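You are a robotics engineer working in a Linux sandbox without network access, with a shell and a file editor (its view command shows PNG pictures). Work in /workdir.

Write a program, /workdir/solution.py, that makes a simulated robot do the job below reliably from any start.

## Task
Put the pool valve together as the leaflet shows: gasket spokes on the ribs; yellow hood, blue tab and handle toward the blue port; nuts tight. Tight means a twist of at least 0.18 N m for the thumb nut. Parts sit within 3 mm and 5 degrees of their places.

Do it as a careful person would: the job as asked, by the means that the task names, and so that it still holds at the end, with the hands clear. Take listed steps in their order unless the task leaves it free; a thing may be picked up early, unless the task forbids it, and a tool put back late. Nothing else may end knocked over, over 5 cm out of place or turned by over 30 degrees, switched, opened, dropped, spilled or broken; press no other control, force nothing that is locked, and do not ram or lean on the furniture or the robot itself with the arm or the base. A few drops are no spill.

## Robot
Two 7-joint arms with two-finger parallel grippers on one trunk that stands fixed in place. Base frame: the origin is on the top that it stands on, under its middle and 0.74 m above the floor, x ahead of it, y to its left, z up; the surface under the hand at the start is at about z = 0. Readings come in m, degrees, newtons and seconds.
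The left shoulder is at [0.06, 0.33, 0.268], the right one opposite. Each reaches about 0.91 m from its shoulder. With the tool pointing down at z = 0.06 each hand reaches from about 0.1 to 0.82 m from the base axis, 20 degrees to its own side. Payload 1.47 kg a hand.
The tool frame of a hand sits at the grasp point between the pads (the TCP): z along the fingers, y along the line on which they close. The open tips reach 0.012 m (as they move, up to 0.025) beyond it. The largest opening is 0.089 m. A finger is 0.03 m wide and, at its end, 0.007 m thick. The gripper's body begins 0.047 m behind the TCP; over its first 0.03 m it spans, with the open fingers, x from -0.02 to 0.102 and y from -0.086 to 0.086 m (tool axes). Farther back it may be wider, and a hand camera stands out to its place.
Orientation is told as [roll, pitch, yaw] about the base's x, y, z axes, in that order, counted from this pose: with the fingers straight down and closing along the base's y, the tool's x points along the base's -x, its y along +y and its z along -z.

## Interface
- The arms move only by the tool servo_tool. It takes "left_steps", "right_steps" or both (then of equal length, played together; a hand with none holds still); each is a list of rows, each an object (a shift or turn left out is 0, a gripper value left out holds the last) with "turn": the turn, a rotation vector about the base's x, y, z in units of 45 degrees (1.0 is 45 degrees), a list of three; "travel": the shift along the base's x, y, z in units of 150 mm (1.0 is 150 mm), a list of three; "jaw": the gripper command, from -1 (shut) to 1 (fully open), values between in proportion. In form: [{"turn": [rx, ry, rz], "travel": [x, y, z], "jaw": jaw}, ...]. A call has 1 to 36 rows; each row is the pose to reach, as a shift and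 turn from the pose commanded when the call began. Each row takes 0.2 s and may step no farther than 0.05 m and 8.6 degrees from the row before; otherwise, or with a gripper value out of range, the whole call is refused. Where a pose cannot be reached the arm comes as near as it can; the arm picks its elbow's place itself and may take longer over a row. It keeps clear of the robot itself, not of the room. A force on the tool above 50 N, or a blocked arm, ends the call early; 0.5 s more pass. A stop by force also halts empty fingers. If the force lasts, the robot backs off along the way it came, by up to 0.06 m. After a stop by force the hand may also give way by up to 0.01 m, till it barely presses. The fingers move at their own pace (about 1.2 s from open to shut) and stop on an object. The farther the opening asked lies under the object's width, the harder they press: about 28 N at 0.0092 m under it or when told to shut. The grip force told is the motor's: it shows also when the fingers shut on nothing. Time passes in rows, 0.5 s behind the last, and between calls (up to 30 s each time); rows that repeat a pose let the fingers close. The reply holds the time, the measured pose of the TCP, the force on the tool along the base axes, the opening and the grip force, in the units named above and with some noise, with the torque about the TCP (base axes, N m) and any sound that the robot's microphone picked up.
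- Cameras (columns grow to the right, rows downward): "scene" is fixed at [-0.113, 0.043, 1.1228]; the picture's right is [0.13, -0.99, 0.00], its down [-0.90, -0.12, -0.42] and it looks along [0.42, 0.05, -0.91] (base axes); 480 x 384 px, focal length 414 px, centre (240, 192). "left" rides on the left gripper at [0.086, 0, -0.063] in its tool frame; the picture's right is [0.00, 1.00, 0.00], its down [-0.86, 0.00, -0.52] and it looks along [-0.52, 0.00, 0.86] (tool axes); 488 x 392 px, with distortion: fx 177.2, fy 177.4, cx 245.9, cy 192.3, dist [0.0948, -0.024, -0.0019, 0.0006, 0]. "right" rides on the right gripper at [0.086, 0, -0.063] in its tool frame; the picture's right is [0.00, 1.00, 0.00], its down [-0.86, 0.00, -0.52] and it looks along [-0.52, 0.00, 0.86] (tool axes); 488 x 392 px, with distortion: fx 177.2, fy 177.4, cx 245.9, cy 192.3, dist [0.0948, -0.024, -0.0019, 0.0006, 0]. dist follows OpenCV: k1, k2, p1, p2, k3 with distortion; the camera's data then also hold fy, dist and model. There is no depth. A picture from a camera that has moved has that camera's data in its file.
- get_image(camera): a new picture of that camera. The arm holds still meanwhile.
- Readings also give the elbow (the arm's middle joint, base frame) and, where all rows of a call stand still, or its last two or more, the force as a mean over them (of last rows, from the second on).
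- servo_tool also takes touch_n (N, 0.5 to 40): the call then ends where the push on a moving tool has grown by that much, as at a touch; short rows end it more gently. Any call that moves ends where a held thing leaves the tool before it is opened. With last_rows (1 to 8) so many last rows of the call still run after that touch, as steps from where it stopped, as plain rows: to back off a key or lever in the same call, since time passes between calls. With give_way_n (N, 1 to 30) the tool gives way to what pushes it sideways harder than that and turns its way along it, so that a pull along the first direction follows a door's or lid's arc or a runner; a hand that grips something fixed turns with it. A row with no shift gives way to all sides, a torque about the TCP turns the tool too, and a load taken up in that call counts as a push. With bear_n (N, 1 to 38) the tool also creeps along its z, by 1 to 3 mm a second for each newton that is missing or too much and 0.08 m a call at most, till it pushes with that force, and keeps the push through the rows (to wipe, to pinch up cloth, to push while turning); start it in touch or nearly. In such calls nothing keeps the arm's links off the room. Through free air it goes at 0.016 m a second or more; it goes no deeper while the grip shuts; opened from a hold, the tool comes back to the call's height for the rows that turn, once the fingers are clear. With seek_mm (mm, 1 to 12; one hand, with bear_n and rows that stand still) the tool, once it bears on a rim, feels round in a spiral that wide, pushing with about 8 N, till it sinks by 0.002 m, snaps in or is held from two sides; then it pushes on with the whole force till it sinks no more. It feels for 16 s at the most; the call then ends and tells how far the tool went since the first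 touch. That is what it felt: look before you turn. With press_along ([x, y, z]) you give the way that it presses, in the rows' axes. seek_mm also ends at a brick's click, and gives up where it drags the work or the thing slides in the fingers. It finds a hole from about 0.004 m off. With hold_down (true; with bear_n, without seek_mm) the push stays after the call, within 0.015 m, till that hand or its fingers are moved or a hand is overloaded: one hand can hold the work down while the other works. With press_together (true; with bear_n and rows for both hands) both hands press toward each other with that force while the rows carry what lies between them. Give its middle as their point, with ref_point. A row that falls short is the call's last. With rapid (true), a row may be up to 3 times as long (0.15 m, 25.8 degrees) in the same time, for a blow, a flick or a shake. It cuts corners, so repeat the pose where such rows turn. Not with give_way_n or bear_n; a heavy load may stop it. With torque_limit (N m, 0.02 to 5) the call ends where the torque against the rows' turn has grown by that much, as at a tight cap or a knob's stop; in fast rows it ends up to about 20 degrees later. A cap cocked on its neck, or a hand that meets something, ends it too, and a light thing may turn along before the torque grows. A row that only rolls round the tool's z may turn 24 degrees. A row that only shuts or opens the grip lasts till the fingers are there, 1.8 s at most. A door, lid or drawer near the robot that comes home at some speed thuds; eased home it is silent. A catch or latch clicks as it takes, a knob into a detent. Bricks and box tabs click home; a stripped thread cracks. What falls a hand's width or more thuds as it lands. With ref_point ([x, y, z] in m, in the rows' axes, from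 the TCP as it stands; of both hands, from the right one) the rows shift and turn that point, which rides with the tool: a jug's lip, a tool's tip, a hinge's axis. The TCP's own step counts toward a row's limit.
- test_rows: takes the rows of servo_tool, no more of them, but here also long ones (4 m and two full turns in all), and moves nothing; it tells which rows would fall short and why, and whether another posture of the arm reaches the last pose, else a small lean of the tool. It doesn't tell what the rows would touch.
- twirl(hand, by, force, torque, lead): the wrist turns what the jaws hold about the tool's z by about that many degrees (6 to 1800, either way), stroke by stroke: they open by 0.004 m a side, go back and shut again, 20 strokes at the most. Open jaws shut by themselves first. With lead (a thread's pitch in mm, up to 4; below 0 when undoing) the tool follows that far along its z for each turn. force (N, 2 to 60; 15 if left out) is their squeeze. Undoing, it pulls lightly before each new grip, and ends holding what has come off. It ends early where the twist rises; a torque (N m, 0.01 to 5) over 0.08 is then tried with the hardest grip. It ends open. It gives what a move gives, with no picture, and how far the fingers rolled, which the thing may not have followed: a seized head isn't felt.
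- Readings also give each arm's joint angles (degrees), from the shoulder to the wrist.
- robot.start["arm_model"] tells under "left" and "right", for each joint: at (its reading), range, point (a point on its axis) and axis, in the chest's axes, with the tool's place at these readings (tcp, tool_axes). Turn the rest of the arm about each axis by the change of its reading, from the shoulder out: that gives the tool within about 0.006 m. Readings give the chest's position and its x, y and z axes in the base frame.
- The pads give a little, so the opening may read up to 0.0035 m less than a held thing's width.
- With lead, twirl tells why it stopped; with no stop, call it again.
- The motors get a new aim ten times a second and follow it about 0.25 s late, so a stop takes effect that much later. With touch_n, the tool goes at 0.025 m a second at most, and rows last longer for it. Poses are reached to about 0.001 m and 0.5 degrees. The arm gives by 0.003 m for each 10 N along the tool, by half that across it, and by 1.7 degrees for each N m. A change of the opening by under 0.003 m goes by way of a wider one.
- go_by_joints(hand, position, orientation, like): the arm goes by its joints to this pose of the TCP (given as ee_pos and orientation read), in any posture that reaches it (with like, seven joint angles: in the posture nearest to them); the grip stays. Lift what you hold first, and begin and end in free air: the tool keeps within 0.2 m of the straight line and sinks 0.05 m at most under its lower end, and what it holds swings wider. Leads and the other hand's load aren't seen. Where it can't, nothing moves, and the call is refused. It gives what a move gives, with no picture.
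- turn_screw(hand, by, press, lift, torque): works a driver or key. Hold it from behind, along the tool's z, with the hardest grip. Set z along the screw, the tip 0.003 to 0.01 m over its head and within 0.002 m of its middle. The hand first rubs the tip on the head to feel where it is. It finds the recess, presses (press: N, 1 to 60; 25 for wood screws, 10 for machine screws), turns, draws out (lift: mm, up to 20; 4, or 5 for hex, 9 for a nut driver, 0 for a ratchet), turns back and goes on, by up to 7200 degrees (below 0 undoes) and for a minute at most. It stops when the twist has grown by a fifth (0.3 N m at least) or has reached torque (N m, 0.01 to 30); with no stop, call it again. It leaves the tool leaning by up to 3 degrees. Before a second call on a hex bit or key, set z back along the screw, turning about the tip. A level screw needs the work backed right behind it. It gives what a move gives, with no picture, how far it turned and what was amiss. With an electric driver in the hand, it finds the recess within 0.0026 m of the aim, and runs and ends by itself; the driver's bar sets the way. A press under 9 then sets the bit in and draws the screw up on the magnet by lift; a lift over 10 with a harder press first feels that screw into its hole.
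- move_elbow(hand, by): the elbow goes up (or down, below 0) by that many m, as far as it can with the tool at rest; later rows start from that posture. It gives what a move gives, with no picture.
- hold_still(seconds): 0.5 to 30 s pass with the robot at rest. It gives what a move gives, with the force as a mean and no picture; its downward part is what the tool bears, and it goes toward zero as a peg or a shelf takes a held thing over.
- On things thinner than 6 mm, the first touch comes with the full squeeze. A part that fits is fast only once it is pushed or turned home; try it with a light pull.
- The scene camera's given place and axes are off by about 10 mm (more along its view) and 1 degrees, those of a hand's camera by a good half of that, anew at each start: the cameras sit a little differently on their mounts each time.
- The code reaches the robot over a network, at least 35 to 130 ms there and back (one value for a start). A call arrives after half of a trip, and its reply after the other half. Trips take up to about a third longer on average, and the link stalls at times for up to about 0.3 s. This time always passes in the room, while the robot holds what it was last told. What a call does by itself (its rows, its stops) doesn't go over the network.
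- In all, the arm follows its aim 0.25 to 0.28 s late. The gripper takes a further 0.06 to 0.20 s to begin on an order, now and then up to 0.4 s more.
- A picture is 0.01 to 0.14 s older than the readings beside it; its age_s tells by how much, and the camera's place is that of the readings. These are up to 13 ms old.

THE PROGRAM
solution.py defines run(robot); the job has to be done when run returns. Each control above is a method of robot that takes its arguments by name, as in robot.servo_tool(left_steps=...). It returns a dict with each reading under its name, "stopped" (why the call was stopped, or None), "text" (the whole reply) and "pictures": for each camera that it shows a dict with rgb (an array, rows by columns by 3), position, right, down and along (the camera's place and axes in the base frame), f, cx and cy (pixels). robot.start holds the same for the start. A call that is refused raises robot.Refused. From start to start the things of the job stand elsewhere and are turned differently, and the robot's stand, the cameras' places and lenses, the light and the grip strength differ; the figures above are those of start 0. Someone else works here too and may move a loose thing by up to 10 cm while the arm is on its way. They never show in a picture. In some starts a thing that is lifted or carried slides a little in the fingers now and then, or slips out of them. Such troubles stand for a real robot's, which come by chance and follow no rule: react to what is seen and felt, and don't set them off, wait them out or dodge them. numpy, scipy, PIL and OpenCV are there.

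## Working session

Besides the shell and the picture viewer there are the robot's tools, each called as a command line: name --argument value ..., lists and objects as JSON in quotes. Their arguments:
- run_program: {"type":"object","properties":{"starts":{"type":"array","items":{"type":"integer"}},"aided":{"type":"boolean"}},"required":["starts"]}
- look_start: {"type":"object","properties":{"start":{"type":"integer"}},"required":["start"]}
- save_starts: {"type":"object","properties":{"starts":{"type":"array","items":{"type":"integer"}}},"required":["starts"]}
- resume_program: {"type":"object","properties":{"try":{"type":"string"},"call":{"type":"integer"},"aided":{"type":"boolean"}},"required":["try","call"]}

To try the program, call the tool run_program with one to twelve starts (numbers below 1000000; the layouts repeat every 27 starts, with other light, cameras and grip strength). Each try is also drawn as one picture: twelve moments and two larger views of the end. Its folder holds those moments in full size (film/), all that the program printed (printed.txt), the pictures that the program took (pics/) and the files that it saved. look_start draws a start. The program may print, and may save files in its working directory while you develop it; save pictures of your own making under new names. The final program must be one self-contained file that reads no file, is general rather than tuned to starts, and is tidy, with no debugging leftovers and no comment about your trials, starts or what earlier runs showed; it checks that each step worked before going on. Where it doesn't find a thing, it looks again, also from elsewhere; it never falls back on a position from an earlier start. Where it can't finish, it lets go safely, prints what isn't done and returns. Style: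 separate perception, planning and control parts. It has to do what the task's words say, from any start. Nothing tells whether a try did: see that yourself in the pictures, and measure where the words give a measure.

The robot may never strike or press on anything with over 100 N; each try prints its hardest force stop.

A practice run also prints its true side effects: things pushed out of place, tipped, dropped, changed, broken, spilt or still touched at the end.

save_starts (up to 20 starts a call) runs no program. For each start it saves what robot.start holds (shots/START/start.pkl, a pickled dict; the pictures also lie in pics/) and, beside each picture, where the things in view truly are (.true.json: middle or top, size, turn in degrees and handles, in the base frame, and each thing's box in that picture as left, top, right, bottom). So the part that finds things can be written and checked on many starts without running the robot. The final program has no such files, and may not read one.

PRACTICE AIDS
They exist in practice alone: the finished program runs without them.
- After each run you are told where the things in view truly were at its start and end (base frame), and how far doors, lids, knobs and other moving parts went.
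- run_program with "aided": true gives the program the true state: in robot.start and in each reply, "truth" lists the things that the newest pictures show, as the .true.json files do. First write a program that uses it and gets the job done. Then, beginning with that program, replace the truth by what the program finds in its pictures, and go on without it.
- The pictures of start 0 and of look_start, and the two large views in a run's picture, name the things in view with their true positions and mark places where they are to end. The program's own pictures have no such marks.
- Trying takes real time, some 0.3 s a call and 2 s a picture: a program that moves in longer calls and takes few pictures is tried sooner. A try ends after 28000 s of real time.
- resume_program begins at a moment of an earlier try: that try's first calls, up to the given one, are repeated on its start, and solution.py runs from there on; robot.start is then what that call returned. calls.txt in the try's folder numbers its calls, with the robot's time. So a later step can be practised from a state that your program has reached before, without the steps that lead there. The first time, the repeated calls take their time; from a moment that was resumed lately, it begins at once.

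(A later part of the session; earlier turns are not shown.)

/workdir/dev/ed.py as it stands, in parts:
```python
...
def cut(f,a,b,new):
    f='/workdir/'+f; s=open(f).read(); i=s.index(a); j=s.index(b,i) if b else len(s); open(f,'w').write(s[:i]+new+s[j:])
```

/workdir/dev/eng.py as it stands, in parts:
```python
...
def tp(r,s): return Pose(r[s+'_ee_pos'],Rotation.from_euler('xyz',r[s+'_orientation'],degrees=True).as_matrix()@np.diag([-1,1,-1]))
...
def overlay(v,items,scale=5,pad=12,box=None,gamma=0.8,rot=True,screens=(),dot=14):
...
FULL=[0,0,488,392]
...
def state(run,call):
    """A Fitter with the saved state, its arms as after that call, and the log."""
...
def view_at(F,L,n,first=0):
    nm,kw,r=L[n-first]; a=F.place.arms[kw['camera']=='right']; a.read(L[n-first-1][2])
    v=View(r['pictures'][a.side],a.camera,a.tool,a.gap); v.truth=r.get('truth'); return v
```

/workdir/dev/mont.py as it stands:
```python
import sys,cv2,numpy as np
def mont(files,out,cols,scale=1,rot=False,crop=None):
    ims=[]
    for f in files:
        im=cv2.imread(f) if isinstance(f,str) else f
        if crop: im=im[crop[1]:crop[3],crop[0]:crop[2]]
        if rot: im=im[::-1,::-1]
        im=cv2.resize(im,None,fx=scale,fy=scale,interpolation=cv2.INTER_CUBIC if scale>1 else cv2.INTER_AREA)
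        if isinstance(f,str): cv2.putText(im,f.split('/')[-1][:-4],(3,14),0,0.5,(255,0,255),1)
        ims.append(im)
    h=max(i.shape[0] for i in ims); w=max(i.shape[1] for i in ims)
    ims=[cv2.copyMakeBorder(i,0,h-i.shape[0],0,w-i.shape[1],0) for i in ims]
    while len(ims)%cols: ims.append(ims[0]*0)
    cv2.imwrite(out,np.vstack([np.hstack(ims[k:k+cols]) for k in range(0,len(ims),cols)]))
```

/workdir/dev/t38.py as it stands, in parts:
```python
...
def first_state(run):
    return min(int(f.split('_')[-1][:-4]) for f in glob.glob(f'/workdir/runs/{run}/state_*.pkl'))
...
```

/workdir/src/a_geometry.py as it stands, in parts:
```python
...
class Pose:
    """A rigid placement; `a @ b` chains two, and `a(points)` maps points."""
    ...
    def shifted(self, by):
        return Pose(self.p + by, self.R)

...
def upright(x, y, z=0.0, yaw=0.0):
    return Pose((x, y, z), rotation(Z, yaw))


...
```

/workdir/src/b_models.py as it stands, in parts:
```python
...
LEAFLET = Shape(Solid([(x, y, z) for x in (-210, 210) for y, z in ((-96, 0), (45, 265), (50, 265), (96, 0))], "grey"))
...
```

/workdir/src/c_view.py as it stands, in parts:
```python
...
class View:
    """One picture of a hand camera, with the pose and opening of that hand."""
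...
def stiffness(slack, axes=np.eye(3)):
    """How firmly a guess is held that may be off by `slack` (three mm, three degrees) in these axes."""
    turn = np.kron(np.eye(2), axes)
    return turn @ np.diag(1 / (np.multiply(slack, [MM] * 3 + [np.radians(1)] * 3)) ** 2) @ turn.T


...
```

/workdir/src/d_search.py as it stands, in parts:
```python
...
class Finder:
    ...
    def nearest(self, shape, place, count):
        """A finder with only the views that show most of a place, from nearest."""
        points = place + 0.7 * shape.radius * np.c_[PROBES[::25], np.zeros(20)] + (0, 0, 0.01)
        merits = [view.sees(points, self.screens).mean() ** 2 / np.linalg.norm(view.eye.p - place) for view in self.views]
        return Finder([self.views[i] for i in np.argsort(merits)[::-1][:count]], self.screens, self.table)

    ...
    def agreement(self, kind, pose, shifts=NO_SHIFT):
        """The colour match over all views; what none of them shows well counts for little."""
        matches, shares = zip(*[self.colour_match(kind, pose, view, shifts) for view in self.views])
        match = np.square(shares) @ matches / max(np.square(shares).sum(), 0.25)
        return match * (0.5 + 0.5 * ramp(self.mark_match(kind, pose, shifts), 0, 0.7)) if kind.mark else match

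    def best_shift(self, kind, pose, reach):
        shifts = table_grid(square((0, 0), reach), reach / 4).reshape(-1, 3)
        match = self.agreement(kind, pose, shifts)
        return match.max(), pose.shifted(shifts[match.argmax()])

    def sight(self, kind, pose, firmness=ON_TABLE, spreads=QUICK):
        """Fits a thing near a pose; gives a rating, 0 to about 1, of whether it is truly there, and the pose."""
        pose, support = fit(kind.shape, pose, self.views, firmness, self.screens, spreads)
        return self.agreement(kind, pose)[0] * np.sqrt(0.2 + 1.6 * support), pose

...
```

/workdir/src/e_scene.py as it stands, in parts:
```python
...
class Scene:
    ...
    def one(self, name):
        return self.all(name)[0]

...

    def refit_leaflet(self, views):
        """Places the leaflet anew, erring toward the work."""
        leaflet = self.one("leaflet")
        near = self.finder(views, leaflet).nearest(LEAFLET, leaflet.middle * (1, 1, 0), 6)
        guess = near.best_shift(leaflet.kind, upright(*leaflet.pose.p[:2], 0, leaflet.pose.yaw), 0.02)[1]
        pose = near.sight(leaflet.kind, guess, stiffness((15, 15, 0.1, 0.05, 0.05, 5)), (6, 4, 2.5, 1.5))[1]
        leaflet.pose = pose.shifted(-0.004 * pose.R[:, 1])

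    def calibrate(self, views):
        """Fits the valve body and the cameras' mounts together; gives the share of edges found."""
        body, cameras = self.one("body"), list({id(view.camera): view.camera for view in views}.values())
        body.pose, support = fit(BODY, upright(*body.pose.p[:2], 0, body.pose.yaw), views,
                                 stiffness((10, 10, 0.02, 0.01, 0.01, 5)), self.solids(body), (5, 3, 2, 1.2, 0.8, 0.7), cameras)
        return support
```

View /workdir/runs/022_start20/film/06_199s.png

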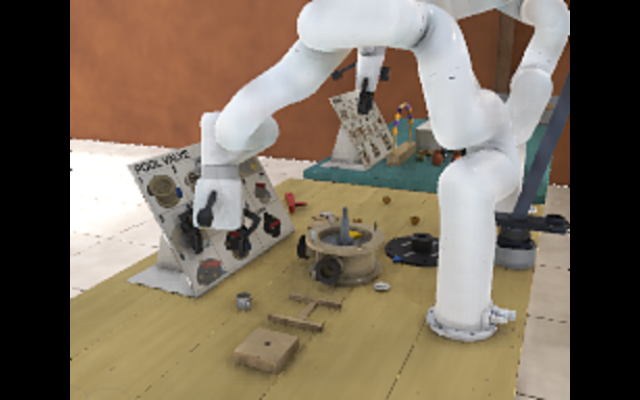

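```bash
cd /workdir && cat src/d_search.py; cat dev/eng.py dev/t38.py
```

```text
# ======================================================================================
# Perception: finding things by their colours
# ======================================================================================

PROBES = np.array([polar(np.sqrt((i + 0.5) / 500), 137.508 * i) for i in range(500)])
NO_SHIFT = np.zeros((1, 3))
ON_TABLE = stiffness((15, 15, 4, 5, 5, 25))
SETTLED = stiffness((8, 8, 0.7, 1, 1, 12))
MAP_STEP = 0.004
PALE = ("white", "grey", "steel", "beige")
CONFUSED_WITH = {"steel": (*PALE, "black"), "chrome": (*PALE, "black"), "shiny": PALE, "white": PALE}


def shade(kind, height):
    """The colour that tells a thing from its ground; up on the black cover only the pin's shine does."""
    return kind.colour if kind.name != "pin" else "shiny" if height > 0.085 else "chrome"


def square(centre, half):
    return np.array([np.subtract(centre[:2], half), np.add(centre[:2], 1.001 * half)])


def table_map(views, colour, box, height, screens, wary=False):
    """How much each place at this height shows the colour in the views, and the places."""
    grid = table_grid(box, MAP_STEP, height)
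    coarse = grid[1::3, 1::3]
    points = coarse.reshape(-1, 3)
    total, weights = np.zeros(grid.shape[:2]), np.full(grid.shape[:2], 1e-3)
    for view in views:
        seen = view.sees(points, screens, wary) / np.linalg.norm(points - view.eye.p, axis=1) ** 3
        weight = cv2.erode(cv2.resize(seen.reshape(coarse.shape[:2]), grid.shape[1::-1],
                                      interpolation=cv2.INTER_NEAREST), np.ones((3, 3)))
        total, weights = total + weight * sample(view.likeness(colour), view.project(grid)), weights + weight
    return total / weights, grid


def distance_map(marked):
    return (cv2.distanceTransform(1 - marked.astype(np.uint8), cv2.DIST_L2, 3) * MAP_STEP).astype(np.float32)


class Table:
    """The outline of the table top, the wooden rests that stand on it, and where it is bare."""

    def __init__(self, views, screens):
        shown, grid = table_map(views, "table", WORK_AREA, 0.0, screens)
        patches = cv2.connectedComponents(cv2.erode((shown > 0.6).astype(np.uint8), np.ones((3, 3))))[1]
        sizes = np.bincount(patches.ravel())
        top = grid[(patches > 0) & (sizes[patches] > 500)][:, :2]
        self.sides, self.span = ConvexHull(top).equations, (top[:, 1].min(), top[:, 1].max())
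        wood = cv2.morphologyEx((table_map(views, "wood", WORK_AREA, 0.012, screens)[0] > 0.45).astype(np.uint8),
                                cv2.MORPH_OPEN, np.ones((2, 2)))
        self.rest_distances = distance_map(wood)
        self.clutter_distances = distance_map(wood | (cv2.medianBlur(shown.astype(np.float32), 5) < 0.6))

    def inside(self, points):
        """How far within the table's edge the points lie."""
        return -(points[..., :2] @ self.sides[:, :2].T + self.sides[:, 2]).max(-1)

    def from_rests(self, points):
        return sample(self.rest_distances, (points[..., 1::-1] - WORK_AREA[0, ::-1]) / MAP_STEP)

    def from_clutter(self, points):
        return sample(self.clutter_distances, (points[..., 1::-1] - WORK_AREA[0, ::-1]) / MAP_STEP)


class Finder:
    """Looks for things in some views, among the (shape, pose) screens that are known already."""

    def __init__(self, views, screens, table):
        self.views, self.screens, self.table = views, screens, table

    def nearest(self, shape, place, count):
        """A finder with only the views that show most of a place, from nearest."""
        points = place + 0.7 * shape.radius * np.c_[PROBES[::25], np.zeros(20)] + (0, 0, 0.01)
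        merits = [view.sees(points, self.screens).mean() ** 2 / np.linalg.norm(view.eye.p - place) for view in self.views]
        return Finder([self.views[i] for i in np.argsort(merits)[::-1][:count]], self.screens, self.table)

    def blobs(self, kind, box, floor):
        """Places where the kind's colour stands out in a patch of about its size, plainest first."""
        size = min(kind.shape.radius, 0.12) / MAP_STEP
        height = floor + min(kind.resting_poses[0](kind.shape.middle)[2], 0.03 if kind.shape.radius > 0.03 else 0.01)
        screens = [(shape, at) for shape, at in self.screens if kind.colour != "white" or shape not in (GASKET, COVER)]
        shown, grid = table_map(self.views, shade(kind, height), box, height, screens, wary=not floor)
        shown *= self.table.inside(grid) > 0.03
        relief = cv2.GaussianBlur(shown, (0, 0), 0.4 * size) - 0.9 * cv2.GaussianBlur(shown, (0, 0), 1.0 * size)
        peaks = np.argwhere((relief == maximum_filter(relief, int(size) + 1)) & (relief > 0.03))
        return [grid[tuple(at)] * (1, 1, 0) for at in sorted(peaks, key=lambda at: -relief[tuple(at)])]

    def colour_match(self, kind, pose, view, shifts):
        """Per shift of a thing how well its area agrees with its colour's, and how much of it is in sight."""
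        shape, eye, centre = kind.shape, view.eye.p, pose(kind.shape.middle)
        across = unit(np.cross(centre - eye, (0.31, 0.53, 0.19)))
        probes = centre + 1.25 * shape.radius * PROBES @ [across, unit(np.cross(centre - eye, across))]
        rays = probes - eye
        reach, solid = shape.cast(pose.inv(eye), rays @ pose.R)
        ground = eye + eye[2] / np.maximum(-rays[:, 2:], 1e-3) * rays
        points = np.where(solid[:, None] < 0, ground, eye + np.minimum(reach, 9)[:, None] * rays)
        seen = view.sees(points, self.screens) & ((self.table.inside(ground) > 0) | (solid >= 0) & (not shape.small))
        colours = np.array([s.colour for s in shape.solids] + ["none"])[solid]
        own = colours == kind.colour
        pixels, moves = view.project(probes), view.project(centre + shifts) - view.project(centre)

        def shown(group):
            likeness = view.likeness(shade(kind, centre[2]))
            return sample(likeness, pixels[seen & group] + moves[:, None]).sum(1), (seen & group).sum()

        (inside, area), (outside, around) = shown(own), shown(solid < 0)
        match = inside / (area + 0.5 * outside + 1) * (1 - outside / (around + 10))
        return match, area / max(own.sum(), 1)

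    def mark_match(self, kind, pose, shifts=NO_SHIFT):
        """Per shift how much of a thing's mark shows its colour; a mark that no view shows counts a quarter."""
        corners = next(solid.corners for solid in kind.shape.solids if solid.colour == kind.mark)
        found, count = 0.25, 1.0
        for view in self.views:
            eye = pose.inv(view.eye.p)
            rays = (2 * corners + corners.mean(0)) / 3 - eye
            reach, solid = kind.shape.cast(eye, rays)
            on_mark = np.array([s.colour == kind.mark for s in kind.shape.solids] + [False])[solid]
            points = pose(eye + reach[on_mark, None] * rays[on_mark])
            points = points[view.sees(points, self.screens)]
            found = found + 8 * sample(view.likeness(kind.mark), view.project(points + shifts[:, None])).sum(1) / len(rays)
            count += 8 * len(points) / len(rays)
        return found / count

    def agreement(self, kind, pose, shifts=NO_SHIFT):
        """The colour match over all views; what none of them shows well counts for little."""
        matches, shares = zip(*[self.colour_match(kind, pose, view, shifts) for view in self.views])
        match = np.square(shares) @ matches / max(np.square(shares).sum(), 0.25)
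        return match * (0.5 + 0.5 * ramp(self.mark_match(kind, pose, shifts), 0, 0.7)) if kind.mark else match

    def best_shift(self, kind, pose, reach):
        shifts = table_grid(square((0, 0), reach), reach / 4).reshape(-1, 3)
        match = self.agreement(kind, pose, shifts)
        return match.max(), pose.shifted(shifts[match.argmax()])

    def sight(self, kind, pose, firmness=ON_TABLE, spreads=QUICK):
        """Fits a thing near a pose; gives a rating, 0 to about 1, of whether it is truly there, and the pose."""
        pose, support = fit(kind.shape, pose, self.views, firmness, self.screens, spreads)
        return self.agreement(kind, pose)[0] * np.sqrt(0.2 + 1.6 * support), pose

    def standing_out(self, kind, pose):
        """The share of a thing that its best view shows against a ground that is not of like colour."""
        alike = CONFUSED_WITH.get(shade(kind, pose(kind.shape.middle)[2]), ())
        confusing = np.array([False] + [shape.solids[0].colour in alike for shape, _ in self.screens])
        shares = []
        for eye in (view.eye.p for view in self.views if alike):
            rays = pose(kind.shape.inner[::5]) - eye
            reaches = [shape.cast(at.inv(eye), rays @ at.R, -2 * MM - 0.03 * shape.radius)[0] for shape, at in self.screens]
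            shares.append(1 - confusing[np.argmin([np.full(len(rays), 9.0)] + reaches, axis=0)].mean())
        return max(shares, default=1.0)

    def credit(self, kind, rating, pose, floor):
        """A sighting with its rating lowered unless the thing has room, rests on something and stands out.

        Up on the valve, plain edges make up for a ground of like colour.
        """
        inner = pose(kind.shape.inner)
        if any((shape.distance(at.inv(inner)) < -1.5 * MM).mean() > 0.08 for shape, at in self.screens):
            return 0.0, pose
        by_edges = ramp(rating, 0.62, 0.85) if floor > RESTS_TOP else 0.0
        factor = 0.35 + 0.65 * max(ramp(self.standing_out(kind, pose), 0.1, 0.6), by_edges)
        if kind.shape.small:
            lowest = pose(kind.shape.corners)[:, 2].min() - floor
            afloat = min(abs(lowest - support) for support in ([0] if floor else kind.supports))
            factor *= (1 - 0.3 * ramp(afloat, 2 * MM, 6 * MM)) * ramp(lowest, -0.015, -0.004)
        if kind.name in ("nut", "spring"):
            factor *= 1 if pose.tilt < 30 else 0.85 if pose.tilt < 70 else 0.95
        return rating * factor, pose

    def floor_under(self, place, below):
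        """The height of what a small thing at this place would rest on, if that is lower than `below`."""
        eye, rays = place * (1, 1, 0) + 3 * Z, np.c_[0.012 * PROBES[::20], np.full(25, -3.0)]
        tops = np.array([3 * (1 - shape.cast(at.inv(eye), rays @ at.R)[0]) for shape, at in self.screens if not shape.small])
        return np.max(tops, where=tops < below, initial=0.0)

    def guesses(self, kind, place, floor, reach):
        """For each way of resting about a place the few (pose, floor) that cover the thing's colour best."""
        floors = {floor}
        if kind.shape.small:
            floors = {self.floor_under(place, floor + RESTS_TOP)} | (floors if floor < RESTS_TOP else set())
        tried = sorted(((*self.best_shift(kind, pose.shifted(place + floor * Z), reach), floor)
                        for floor in floors for pose in kind.resting_poses), key=by_score, reverse=True)
        stances = {}
        for match, pose, floor in tried:
            stance = np.r_[pose.R[:, 2], pose.p[2] / 0.03, pose.R[:, 0] * (kind.period == 360 and not kind.mark) / 5]
            alike = stances.setdefault((round(pose.tilt), floor), [])
            if match > max(0.15, 0.7 * tried[0][0]) and len(alike) < 4 and not any(np.allclose(stance, s, atol=0.1) for s in alike):
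                alike.append(stance)
                yield pose, floor

    def examine(self, kind, place, floor=0.0):
        """The best sighting of a thing that rests about a place, at this height or on something low there."""
        shape, best = kind.shape, (0.0, Pose(place), floor)
        reach, near = min(0.45 * shape.radius, 0.1), self.nearest(shape, place, 3)
        for pose, floor in self.nearest(shape, place, 1).guesses(kind, place, floor, reach):
            turns = (0,) if shape.small else np.array([0, -1, 1]) * kind.yaw_step / 3
            pose = pose if shape.small else near.best_shift(kind, pose, reach)[1]
            _, pose = max((near.best_shift(kind, pose.turned(rotation(Z, turn), pose(shape.middle)), reach / 3)
                           for turn in turns), key=by_score)
            if kind.mark:
                pose = max((pose @ upright(0, 0, 0, turn) for turn in range(0, 360, 10)),
                           key=lambda turned: self.mark_match(kind, turned).max())
            sighting = near.sight(kind, pose, SETTLED if shape.small else ON_TABLE)
            best = max(best, (*near.credit(kind, *sighting, floor), floor), key=by_score)
        rating, pose, floor = best
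        if not rating:
            return rating, pose
        again, freed = near.credit(kind, *near.sight(kind, pose, spreads=QUICK if shape.small else THOROUGH), floor)
        return max((rating, pose), (again * (0.9 if shape.small else 1), freed), key=by_score)

    def follow(self, kind, pose):
        """The best sighting of a thing last seen at a pose, which may have been misjudged or moved."""
        place = pose(kind.shape.middle) * (1, 1, 0)
        lowest = pose(kind.shape.corners)[:, 2].min()
        floor = self.floor_under(place, max(lowest, 0.002) + 0.006)
        rating, pose = self.credit(kind, *self.sight(kind, self.best_shift(kind, pose, 0.008)[1], spreads=THOROUGH), floor)
        sightings = [(rating * (0.88 if kind.shape.small else 1), pose)]
        if kind.shape.small or kind.name == "handle" or rating < kind.sure + 0.15:
            sightings.append(self.examine(kind, place, floor * (lowest > RESTS_TOP)))
        if max(sightings, key=by_score)[0] < kind.sure:
            sightings += self.search(kind, square(place, 0.13))
        return max(sightings, key=by_score)

    def search(self, kind, box=WORK_AREA, count=1, floor=0.0):
        """(rating, pose) of the likeliest things of a kind that rest within a box, best first."""
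        sightings = []
        for place in self.blobs(kind, box, floor)[:count + 5]:
            if sum(rating > kind.sure for rating, _ in sightings) < count:
                sightings.append(self.examine(kind, place, floor))
        distinct = []
        for rating, pose in sorted(sightings, key=by_score, reverse=True):
            middle = pose(kind.shape.middle)
            if all(np.linalg.norm(middle - other(kind.shape.middle)) > kind.shape.radius for _, other in distinct):
                distinct.append((rating, pose))
        return distinct
import glob,json,sys,time,pickle
sys.path.append('/workdir/dev')
for _f in sorted(glob.glob('/workdir/src/[a-z]_*.py')): exec(compile(open(_f).read(),_f,'exec'))
from mont import mont
np.set_printoptions(suppress=True,linewidth=200,precision=2)
def tp(r,s): return Pose(r[s+'_ee_pos'],Rotation.from_euler('xyz',r[s+'_orientation'],degrees=True).as_matrix()@np.diag([-1,1,-1]))
def ps(p): return '(%.1f %.1f %.1f y%.1f t%.1f)'%(*(p.p*1e3),p.yaw,p.tilt)
def overlay(v,items,scale=5,pad=12,box=None,gamma=0.8,rot=True,screens=(),dot=14):
    T=[Trace(s,p,v,screens,2) for s,p in items]; px=np.vstack([t.pixels for t in T]+[np.zeros((0,2))])
    if box is None:
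        if not len(px): return np.zeros((50,50,3),np.uint8)
        box=[*np.maximum(px.min(0)-pad,0).astype(int),*np.minimum(px.max(0)+pad,v.size).astype(int)]
    im=(255*(v.image[box[1]:box[3],box[0]:box[2],::-1]/255)**gamma).astype(np.uint8)
    if scale>50: scale=scale/max(im.shape)
    im=cv2.resize(im,None,fx=scale,fy=scale,interpolation=cv2.INTER_CUBIC)
    for p in px:
        q=((p-box[:2]+0.5)*scale-0.5); cv2.circle(im,tuple((q*16).astype(int)),dot,(0,255,0),-1,cv2.LINE_AA,4)
    return im[::-1,::-1].copy() if rot else im
FULL=[0,0,488,392]
NAMES={'spoked gasket':'gasket','valve rotor':'rotor','thrust washer':'washer','valve spring':'spring','valve cover':'cover','thumb nut':'nut','valve handle':'handle','handle pin':'pin','leaflet':'leaflet'}
def truth(n):
    T={}
    for f in glob.glob(f'/workdir/shots/{n}/pics/*.true.json'):
        for t in json.load(open(f))['things']: T[t['name'],tuple(t['centre'])]=t
    return list(T.values())
def note(*a):
    def f(a):
        if isinstance(a,Pose): return ps(a)
        if isinstance(a,(float,np.floating)): return '%.4g'%a
        if isinstance(a,np.ndarray): return np.array2string(a,precision=4 if np.abs(a).max(initial=0)<1 else 2,suppress_small=True,max_line_width=300)
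        return str(a)
    if LOUD[0]: print(*[f(x) for x in a],flush=True)
LOUD=[True]
def load(run):
    f=open(glob.glob(f'/workdir/runs/{run}*/log.pkl')[0],'rb'); L=[]
    while True:
        try: L.append(pickle.load(f))
        except EOFError: return L
def all_truth(n):
    T={}
    for m in (n%27,n%27+27):
        for t in truth(m): T.setdefault((t['name'],tuple(np.round(t['centre'],2))),t)
    return list(T.values())
def compare(scene,n):
    T=all_truth(n); out=[]
    for th in scene.things:
        c=[t for t in T if NAMES.get(t['name'])==th.kind.name]
        if c:
            t=min(c,key=lambda t:np.linalg.norm(t['centre']-th.middle)); out.append('%s %.0f/%.0f'%(th.kind.name[:4],1e3*np.linalg.norm(t['centre']-th.middle),th.pose.tilt-t['tilt']))
    return ' '.join(out)+' MISSING '+str(scene.missing())
def state(run,call):
    """A Fitter with the saved state, its arms as after that call, and the log."""
    L=load(run); S=pickle.load(open(glob.glob(f'/workdir/runs/{run}*/state_{call}.pkl')[0],'rb'))
    class R: start=dict(L[0][2],arm_model=S['model'])
    F=Fitter(R); sc=F.scene
    for n,p,Rm,placed in S['things']:
        t=Thing(KINDS[n],Pose(p,Rm)); t.placed=placed; sc.things.append(t)
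    sc.table=Table.__new__(Table); vars(sc.table).update(S['table']); sc.fence_in()
    for a,(p,Rm,tint) in zip(F.place.arms,S['cams']): a.camera.mount,a.camera.table_tint=Pose(p,Rm),tint
    return F,L
def view_at(F,L,n,first=0):
    nm,kw,r=L[n-first]; a=F.place.arms[kw['camera']=='right']; a.read(L[n-first-1][2])
    v=View(r['pictures'][a.side],a.camera,a.tool,a.gap); v.truth=r.get('truth'); return v
from eng import *
LOUD[0]=False
def first_state(run):
    return min(int(f.split('_')[-1][:-4]) for f in glob.glob(f'/workdir/runs/{run}/state_*.pkl'))
if __name__=='__main__':
  for run in sys.argv[1:]:
    call=first_state(run); F,L=state(run,call); sc=F.scene; n=int(run.split('start')[1])
    V=[view_at(F,L,i) for i in range(1,call+1) if L[i][0]=='get_image']
    V+=[View(L[0][2]['pictures'][a.side],a.camera,tp(L[0][2],a.side),L[0][2][a.side+'_finger_gap']) for a in F.arms]
    T={}
    for v in V:
        t=getattr(v,'truth',None) or []
        for x in (t.get('things',[]) if isinstance(t,dict) else t): T.setdefault((x['name'],tuple(np.round(x['centre'],2))),x)
    T=list(T.values()) or all_truth(n)
    sc.things=[x for x in sc.things if x.kind.name in('leaflet','body')]; t0=time.process_time()
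    R={}
    globals()['note']=lambda *a: None
    import eng; eng.note=lambda w,*a: R.setdefault(a[0],[]).append(a[1])
    sc.take_stock(V); out=[]
    for th in sc.things[2:]:
        c=[t for t in T if NAMES.get(t['name'])==th.kind.name]; r=R[th.kind.name].pop(0)
        if not c: out.append(th.kind.name[:4]+' ?'); continue
        t=min(c,key=lambda t:np.linalg.norm(t['centre']-th.middle)); out.append('%s%.2f:%.0f/%.0f'%(th.kind.name[:3],r,1e3*np.linalg.norm(t['centre']-th.middle),th.pose.tilt-t['tilt']))
    print(run,' '.join(out),sc.missing(),'%.0fs'%(time.process_time()-t0),flush=True)
```

```bash
cd /workdir && cat src/c_view.py; ls runs/022_start20/pics | head -20
```

```text
# ======================================================================================
# Perception: pictures, and fitting shapes to them
# ======================================================================================

WORK_AREA = np.array([(0.0, -0.84), (0.74, 0.84)])
QUICK, THOROUGH = (2.5, 1.5, 0.8), (5, 3.5, 2.5, 2, 1.5, 1, 0.8)


def table_grid(box, step, height=0.0):
    xs, ys = (np.arange(low, high, step) for low, high in box.T)
    return np.stack(np.broadcast_arrays(xs[:, None], ys, height), -1)


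def sample(image, pixels):
    """Bilinear samples of an image at an array of pixels."""
    flat, width = pixels.reshape(-1, 2), 1024
    padded = np.zeros(((len(flat) // width + 1) * width, 2), np.float32)
    padded[:len(flat)] = flat
    values = cv2.remap(image, padded.reshape(-1, width, 2), None, cv2.INTER_LINEAR, borderMode=cv2.BORDER_REPLICATE)
    return values.reshape(-1, *image.shape[2:])[:len(flat)].reshape(*pixels.shape[:-1], *image.shape[2:])


def ramp(values, low, high):
    return np.clip((values - low) / (high - low), 0, 1)


class Camera:
    """A hand camera: its true place on the tool, and the tint in which it shows the table."""

    def __init__(self):
        self.mount, self.table_tint = CAMERA, None

    def learn_tint(self, views):
        tints = []
        for view in views:
            points = table_grid(WORK_AREA, 0.02).reshape(-1, 3)
            tints.append(sample(view.tints(), view.project(points[view.sees(points)])))
        tints = np.vstack(tints)
        warm = tints[:, 1] < np.percentile(tints[:, 1], 25) + 0.1
        self.table_tint = np.median(tints[warm], axis=0)

    def find_mount(self, views):
        """Places the camera to a few mm by the dark outline of the open fingers."""
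        shape, eye = fingers(round(views[0].gap, 3)), CAMERA.p
        points, tangents = shape.outline(eye)
        out = unit(np.cross(tangents, points - eye))
        ahead, behind = (np.isfinite(shape.cast(eye, points + s * MM * out - eye)[0]) for s in (1, -1))
        rim = (ahead != behind) & (points[:, 2] > -0.02)
        points, out = points[rim], np.where(ahead[rim, None], -out[rim], out[rim])
        light = np.log(np.max([view.image.mean(2) for view in views], axis=0) + 10)
        best = np.zeros(3)
        for spans, steps, width in (((16, 16, 42), (2, 2, 3), 2.0), ((3, 3, 5), (0.5, 0.5, 1), 0.8)):
            axes = [np.arange(-span, span + 0.01, step) * MM for span, step in zip(spans, steps)]
            shifts = best + np.stack(np.meshgrid(*axes), -1).reshape(-1, 3)
            smooth = cv2.GaussianBlur(light, (0, 0), width)
            outside, inside = (sample(smooth, views[0].project(
                CAMERA.inv(points + s * width * MM * out) - shifts[:, None], Pose())) for s in (1, -1))
            best = shifts[(np.clip(outside - inside, -0.5, 0.5).mean(1) - 0.3 * inside.std(1)).argmax()]
        self.mount = CAMERA @ Pose(best)


class View:
    """One picture of a hand camera, with the pose and opening of that hand."""

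    def __init__(self, picture, camera, tool, gap):
        self.image = np.asarray(picture["rgb"], np.float32)
        self.focal = np.array([picture["f"], picture.get("fy", picture["f"])])
        self.centre = np.array([picture["cx"], picture["cy"]]) - 0.5
        self.lens = picture.get("dist", [0.0] * 5)
        self.size = np.array(self.image.shape[1::-1])
        self.camera, self.tool, self.gap, self.masks = camera, tool, gap, {}

    @property
    def eye(self):
        return self.tool @ self.camera.mount

    def project(self, points, eye=None):
        """Pixels of base-frame points; those out of the lens's field land far outside."""
        eye = eye or self.eye
        local = (points - eye.p) @ eye.R
        depth = np.maximum(local[..., 2], 1e-4)
        x, y = local[..., 0] / depth, local[..., 1] / depth
        r2 = np.minimum(x * x + y * y, 3.5)
        k1, k2, p1, p2, k3 = self.lens
        radial = 1 + r2 * (k1 + r2 * (k2 + r2 * k3))
        bent = np.stack([x * radial + 2 * p1 * x * y + p2 * (r2 + 2 * x * x),
                         y * radial + 2 * p2 * x * y + p1 * (r2 + 2 * y * y)], -1)
        return np.where((r2 < 3.5)[..., None], bent * self.focal + self.centre, -1e3)

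    def sees(self, points, screens=(), wary=False):
        """Which points lie in the picture and behind neither the own gripper nor a (shape, pose) screen.

        A wary look takes the screens to be a little larger than they are.
        """
        pixels, eye = self.project(points), self.eye.p
        seen = ((pixels > 2) & (pixels < self.size - 3)).all(-1)
        rays = points - eye
        gripper = fingers(round(self.gap, 3)), self.tool, (1.7 if wary else 0.7) * MM
        grown = [(shape, pose, 2 * MM + 0.04 * shape.radius if wary else -0.2 * MM) for shape, pose in screens]
        for shape, pose, margin in [gripper] + grown:
            centre = pose(shape.middle) - eye
            along = np.clip(rays @ centre / (rays * rays).sum(1), 0, 1)
            near = seen & (np.linalg.norm(along[:, None] * rays - centre, axis=1) < shape.radius + margin)
            if near.any():
                seen[near] = shape.cast(pose.inv(eye), rays[near] @ pose.R, -margin)[0] > 0.995
        return seen

    def tints(self):
        """Per pixel the logarithms of red over green, of blue over red, and of green."""
        red, green, blue = cv2.split(np.log(cv2.GaussianBlur(self.image, (0, 0), 0.5) + 4))
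        return cv2.merge([red - green, blue - red, green])

    def likeness(self, colour):
        """Per pixel, from 0 to 1, how much it looks like that colour next to the table's."""
        if colour not in self.masks:
            redness, coolness, light = cv2.split(self.tints() - self.camera.table_tint)
            hue = cv2.GaussianBlur(redness + 0.2 * coolness, (0, 0), 1.0)
            red, blue = ramp(redness, 0.35, 0.55), ramp(coolness, 0.85, 1.15)
            neutral, gold = ramp(coolness, 0.22, 0.42) * (1 - blue), ramp(coolness, -0.12, -0.3) * (1 - red)
            glare = ramp(light - cv2.blur(light, (61, 61)), 0.22, 0.35) * ramp(light, 0.1, 0.25) * ramp(coolness, 0.4, 0.25)
            self.masks[colour] = {
                "red": red, "blue": blue, "grey": neutral, "steel": neutral, "brass": np.maximum(gold, glare), "yellow": gold,
                "chrome": np.maximum(neutral, cv2.dilate(neutral, np.ones((3, 3))) * ramp(coolness, 0.02, 0.2)),
                "shiny": neutral * ramp(light, -0.85, -0.5), "white": neutral * ramp(light, -0.6, -0.15),
                "black": ramp(coolness, 0.12, 0.32) * (1 - blue) * ramp(light, -0.1, -0.5),
                "beige": ramp(coolness + 2 * hue, 0.1, 0.2) * ramp(coolness, 0.46, 0.36),
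                "wood": ramp(hue, 0.015, 0.035) * ramp(coolness, 0.03, 0.08) * ramp(coolness, 0.36, 0.28),
                "table": ramp(np.abs(coolness), 0.24, 0.16) * ramp(hue, 0.08, 0.05)}[colour].astype(np.float32)
        return self.masks[colour]


class Trace:
    """The edges of a shape that one view should show, and the contrast found across them."""

    STEP = 0.5

    def __init__(self, shape, pose, view, screens, reach):
        self.view, eye = view, pose.inv(view.eye.p)
        points, tangents = shape.outline(eye)
        keep = np.flatnonzero(view.sees(pose(points), screens))
        keep = keep[shape.cast(eye, points[keep] - eye, 0.15 * MM)[0] > 0.99]
        pixels = view.project(pose(points[keep]))
        along = view.project(pose(points[keep] + MM * tangents[keep])) - pixels
        distinct = np.linalg.norm(along, axis=1) > 0.1
        self.points, self.pixels, along = points[keep[distinct]], pixels[distinct], unit(along[distinct])
        self.normals = along @ [[0, 1], [-1, 0]]
        steps = np.arange(-reach - 1, reach + 1.01, self.STEP)
        across = self.pixels[:, None] + steps[:, None] * self.normals[:, None]
        profile = sum(sample(view.image, across + s * along[:, None]) for s in (-1, 0, 1)) / 3
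        change = np.linalg.norm(profile[:, 2:] - profile[:, :-2], axis=2)
        self.contrast = change / np.sqrt(profile.sum((1, 2))[:, None] / (3 * len(steps)) + 30)
        self.offsets = steps[1:-1]

    def errors(self, pose, eye=None):
        """How far the shape's edges at this pose lie from where the trace was laid."""
        return ((self.view.project(pose(self.points), eye) - self.pixels) * self.normals).sum(1)

    def match(self, expected, spread):
        """Per point how far the strongest near edge lies from the expected place, and its weight."""
        left, middle, right = self.contrast[:, :-2], self.contrast[:, 1:-1], self.contrast[:, 2:]
        apart = (self.offsets[1:-1] - expected[:, None]) / spread
        merit = np.where((middle >= left) & (middle > right), np.sqrt(middle) * np.exp(-0.5 * apart ** 2), 0)
        rows, best = np.arange(len(merit)), merit.argmax(1)
        a, b, c = left[rows, best], middle[rows, best], right[rows, best]
        found = self.offsets[1:-1][best] + self.STEP * np.clip(0.5 * (c - a) / (2 * b - a - c + 1e-9), -1, 1)
        miss = found - expected
        return miss, (merit[rows, best] > 0) * b ** 2 / (b ** 2 + 0.64) / (1 + (2 * miss / spread) ** 2)


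def slopes(function, step=1e-5):
    """A function's value at six zeros, and its derivatives there."""
    value = function(np.zeros(6))
    return value, np.stack([(function(step * e) - value) / step for e in np.eye(6)], 1)


def stiffness(slack, axes=np.eye(3)):
    """How firmly a guess is held that may be off by `slack` (three mm, three degrees) in these axes."""
    turn = np.kron(np.eye(2), axes)
    return turn @ np.diag(1 / (np.multiply(slack, [MM] * 3 + [np.radians(1)] * 3)) ** 2) @ turn.T


def fit(shape, guess, views, firmness, screens=(), spreads=QUICK, cameras=()):
    """The pose near `guess` at which the shape's edges match the views, and the share of edges found.

    The mounts of the given cameras are corrected along with it.
    """
    pose, mounts, support = guess, [camera.mount for camera in cameras], 0.0
    for spread in spreads:
        traces = [Trace(shape, pose, view, screens, np.ceil(2.5 * spread)) for view in views]
        for _ in range(2):
            normal = block_diag(firmness, *[stiffness((2, 2, 3, 1, 1, 1), CAMERA.R)] * len(cameras))
            pairs = [(pose, guess)] + [(camera.mount, mount) for camera, mount in zip(cameras, mounts)]
            pull = normal @ np.hstack([np.r_[b.p - a.p, np.radians(turn_between(a.R, b.R))] for a, b in pairs])
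            weights = []
            for trace in traces:
                view = trace.view
                expected, by_pose = slopes(lambda s: trace.errors(pose.nudged(s)))
                jacobian = np.hstack([by_pose] + [
                    slopes(lambda s: trace.errors(pose, view.tool @ camera.mount.nudged(s)))[1]
                    if camera is view.camera else 0 * by_pose for camera in cameras])
                miss, weight = trace.match(expected, spread)
                weights.append(weight)
                weighted = jacobian.T * weight / (0.3 * spread) ** 2 / np.sqrt(1 + len(miss) / 10)
                normal, pull = normal + weighted @ jacobian, pull + weighted @ miss
            step = np.linalg.solve(normal, pull).reshape(-1, 6)
            pose, support = pose.nudged(step[0]), np.hstack(weights).sum() / (len(np.hstack(weights)) + 10)
            for camera, correction in zip(cameras, step[1:]):
                camera.mount = camera.mount.nudged(correction)
    return pose, support
000_left.json
000_left.png
000_right.json
000_right.png
000_scene.json
000_scene.png
004_right.json
004_right.png
011_left.json
011_left.png
015_left.json
015_left.png
018_left.json
018_left.png
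022_right.json
022_right.png
026_right.json
026_right.png
029_right.json
029_right.png
```

```bash
cd /workdir/dev && export OPENBLAS_NUM_THREADS=1; cat > t43.py <<'EOF'
from t38 import *
def survey_views(run):
    call=first_state(run); F,L=state(run,call)
    V=[view_at(F,L,i) for i in range(1,call+1) if L[i][0]=='get_image']
    T=[x for v in V for x in ((v.truth or {}).get('things',[]) if isinstance(v.truth,dict) else v.truth or []) if 'leaflet' in x['name']]
    V=[View(L[0][2]['pictures'][a.side],a.camera,tp(L[0][2],a.side),L[0][2][a.side+'_finger_gap']) for a in F.arms]+V
    return F,L,V,T[0] if T else None
if __name__=='__main__':
    run=sys.argv[1]; F,L,V,t=survey_views(run); lf=F.scene.one('leaflet')
    true=upright(*t['centre'][:2],0,t['yaw'])
    ims=[overlay(v,[(LEAFLET,true)],scale=1,box=FULL,rot=False,dot=16) for v in V[:8]]+[L[0][2]['pictures']['scene']['rgb'][:,:,::-1].copy()]
    cv2.imwrite('/tmp/m.png',mont(ims,3))
EOF
cat mont.py; python3 t43.py 022_start20
```

```text
import sys,cv2,numpy as np
def mont(files,out,cols,scale=1,rot=False,crop=None):
    ims=[]
    for f in files:
        im=cv2.imread(f) if isinstance(f,str) else f
        if crop: im=im[crop[1]:crop[3],crop[0]:crop[2]]
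        if rot: im=im[::-1,::-1]
        im=cv2.resize(im,None,fx=scale,fy=scale,interpolation=cv2.INTER_CUBIC if scale>1 else cv2.INTER_AREA)
        if isinstance(f,str): cv2.putText(im,f.split('/')[-1][:-4],(3,14),0,0.5,(255,0,255),1)
        ims.append(im)
    h=max(i.shape[0] for i in ims); w=max(i.shape[1] for i in ims)
    ims=[cv2.copyMakeBorder(i,0,h-i.shape[0],0,w-i.shape[1],0) for i in ims]
    while len(ims)%cols: ims.append(ims[0]*0)
    cv2.imwrite(out,np.vstack([np.hstack(ims[k:k+cols]) for k in range(0,len(ims),cols)]))Traceback (most recent call last):
  File "/workdir/dev/t43.py", line 12, in <module>
    cv2.imwrite('/tmp/m.png',mont(ims,3))
                             ~~~~^^^^^^^
TypeError: mont() missing 1 required positional argument: 'cols'
```

View /tmp/m.png

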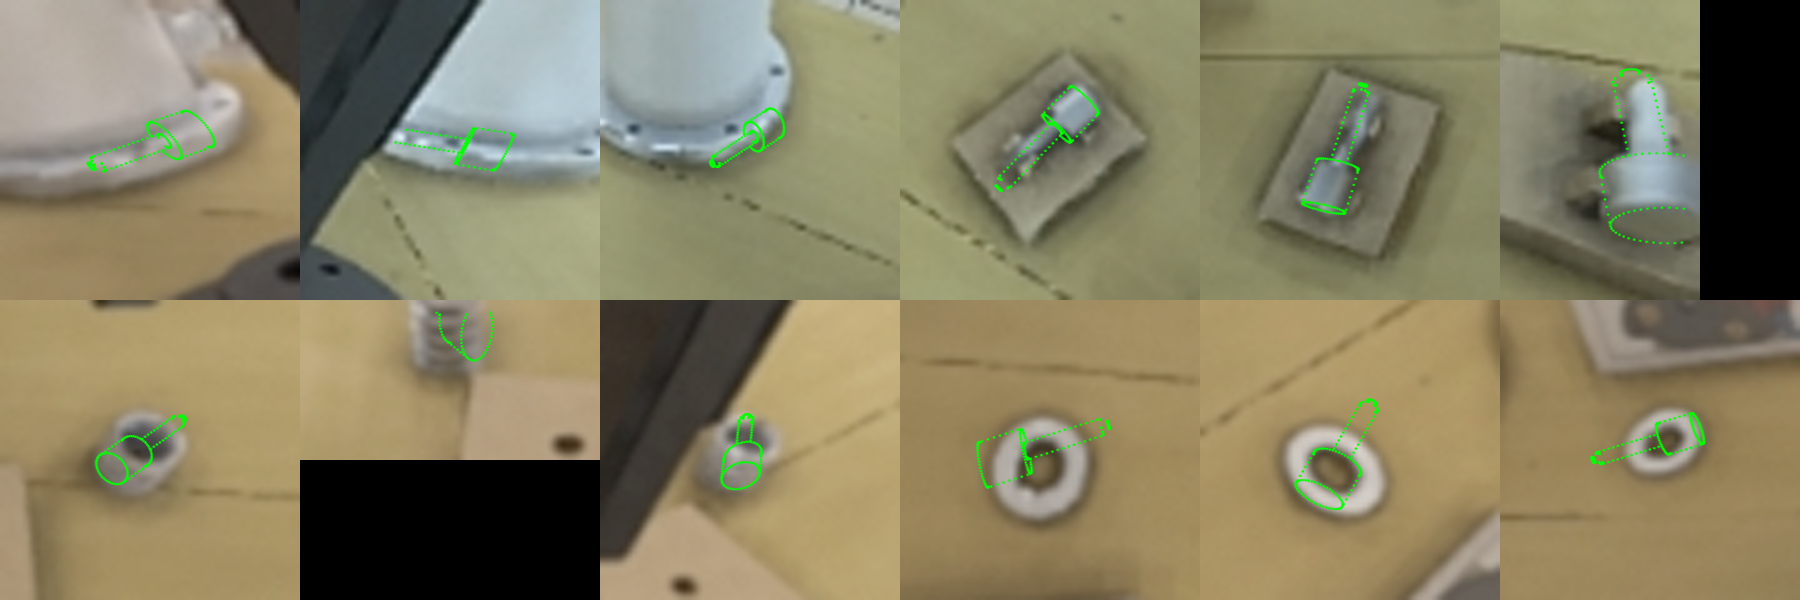

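```bash
cd /workdir/dev && export OPENBLAS_NUM_THREADS=1; sed -i "s#cv2.imwrite('/tmp/m.png',mont(ims,3))#mont(ims,'/tmp/m.png',3)#" t43.py; python3 t43.py 022_start20
```

```text
(no output)
```

View /tmp/m.png

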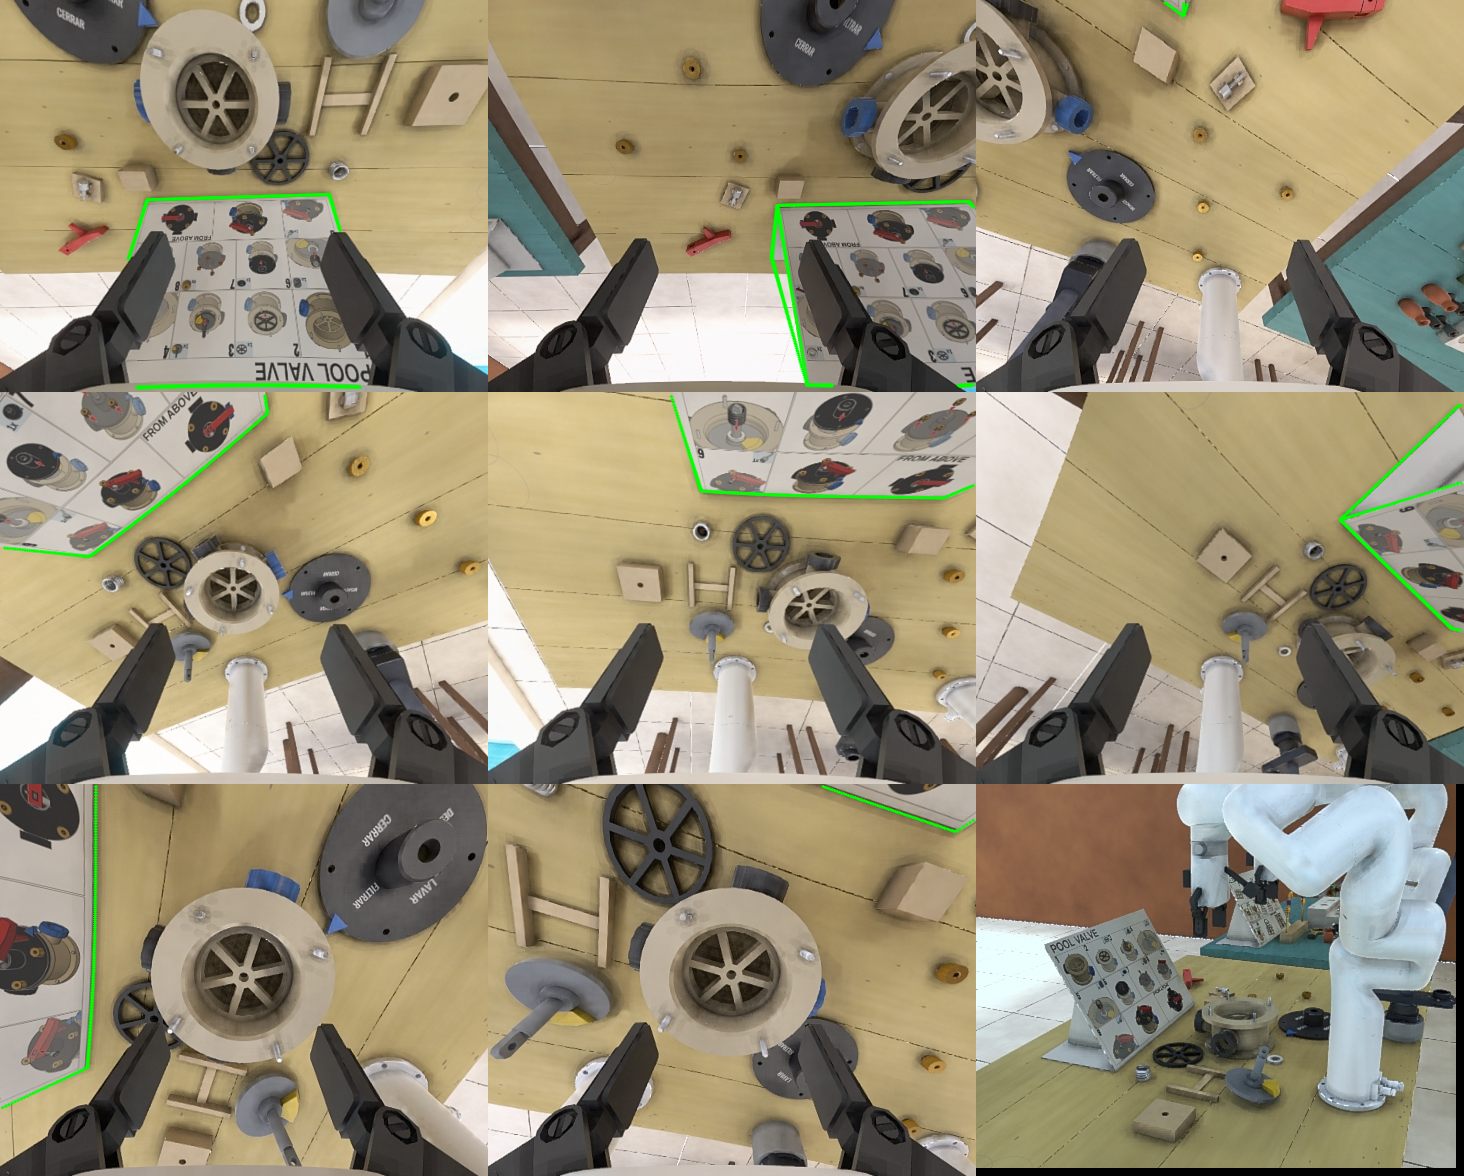

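```bash
cd /workdir/dev && export OPENBLAS_NUM_THREADS=1; cat > /tmp/e.py <<'EOF'
import sys; sys.path.append('/workdir/dev')
from ed import *
cut('src/e_scene.py','    def refit_leaflet(self, views):','    def calibrate(','''    def refit_leaflet(self, views):
        """Places the leaflet anew, erring toward the work; its panels look alike, so its whole length is scanned."""
        leaflet = self.one("leaflet")
        finder, pose = self.finder(views, leaflet), upright(*leaflet.pose.p[:2], 0, leaflet.pose.yaw)
        pose = max((pose @ Pose(along * X) for along in np.linspace(-0.2, 0.2, 27)),
                   key=lambda slid: finder.agreement(leaflet.kind, slid)[0])
        near = finder.nearest(LEAFLET, pose.p, 6)
        guess = near.best_shift(leaflet.kind, pose, 0.02)[1]
        pose = near.sight(leaflet.kind, guess, stiffness((15, 15, 0.1, 0.05, 0.05, 5)), (6, 4, 2.5, 1.5))[1]
        leaflet.pose = pose.shifted(-0.004 * pose.R[:, 1])

''')
EOF
cat ed.py; python3 /tmp/e.py; cat > t44.py <<'EOF'
from t43 import *
for run in sys.argv[1:]:
    F,L,V,t=survey_views(run); sc=F.scene; sc.things=[x for x in sc.things if x.kind.name in('leaflet','body')]; lf=sc.one('leaflet')
    def err(): return '%s %.0f'%(((lf.pose.p-t['centre'])[:2]*1e3).round(),lf.pose.yaw-t['yaw'])
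    out=[err()]; p0=lf.pose; t0=time.time(); sc.refit_leaflet(V); out.append(err()); out.append('%.1fs'%(time.time()-t0))
    for d,y in ((0.105,4),(-0.105,-4)):
        lf.pose=upright(*t['centre'][:2],0,t['yaw']+y)@Pose((d,0.01,0)); sc.refit_leaflet(V); out.append(err())
    print(run,*out,sep=' | ',flush=True)
EOF
(python3 t44.py 022_start4 022_start5 022_start10 022_start11 022_start17 022_start20 >/tmp/a.txt & python3 t44.py 019_start1 019_start2 019_start3 019_start6 020_start15 020_start4 > /tmp/b.txt; wait); cat /tmp/a.txt /tmp/b.txt
```

```text
def sub(f,a,b):
    f='/workdir/'+f; s=open(f).read(); assert a in s,(f,a); open(f,'w').write(s.replace(a,b))
def cut(f,a,b,new):
    f='/workdir/'+f; s=open(f).read(); i=s.index(a); j=s.index(b,i) if b else len(s); open(f,'w').write(s[:i]+new+s[j:])
022_start4 | [17. -4.] -6 | [ 2. -1.] -1 | 0.7s | [1. 0.] -0 | [ 1. -0.] -0
022_start5 | [-2.  0.] -1 | [-2.  0.] -0 | 0.7s | [-0.  0.] -0 | [-1.  0.] -1
022_start10 | [ -2. -90.] -1 | [ 2. -7.] -1 | 0.7s | [ 3. -8.] 1 | [ 1. -7.] -2
022_start11 | [-2. -2.] -0 | [-2. -2.] -0 | 0.6s | [-1. -1.] 1 | [-0. -2.] -1
022_start17 | [2. 2.] 0 | [3. 2.] 0 | 0.6s | [3. 2.] 0 | [2. 2.] 0
022_start20 | [   6. -109.] 0 | [ 2. -3.] 0 | 0.6s | [3. 2.] 0 | [ 2. -3.] -0
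019_start1 | [3. 2.] -0 | [2. 3.] 0 | 0.7s | [2. 3.] 0 | [3. 3.] -0
019_start2 | [0. 4.] -0 | [ 1. -1.] -0 | 0.7s | [10. -6.] 4 | [ 1. -1.] -1
019_start3 | [  1. -16.] 1 | [-0.  1.] 0 | 0.7s | [-1.  1.] 0 | [-1.  0.] -0
019_start6 | [4. 2.] -1 | [2. 3.] 0 | 0.6s | [1. 2.] 0 | [2. 2.] -1
020_start15 | [  4. -19.] -0 | [0. 2.] -0 | 0.6s | [1. 2.] -0 | [2. 1.] -0Traceback (most recent call last):
  File "/workdir/dev/t44.py", line 3, in <module>
    F,L,V,t=survey_views(run); sc=F.scene; sc.things=[x for x in sc.things if x.kind.name in('leaflet','body')]; lf=sc.one('leaflet')
            ~~~~~~~~~~~~^^^^^
  File "/workdir/dev/t43.py", line 3, in survey_views
    call=first_state(run); F,L=state(run,call)
  File "/workdir/dev/t38.py", line 4, in first_state
    return min(int(f.split('_')[-1][:-4]) for f in glob.glob(f'/workdir/runs/{run}/state_*.pkl'))
ValueError: min() iterable argument is empty
```

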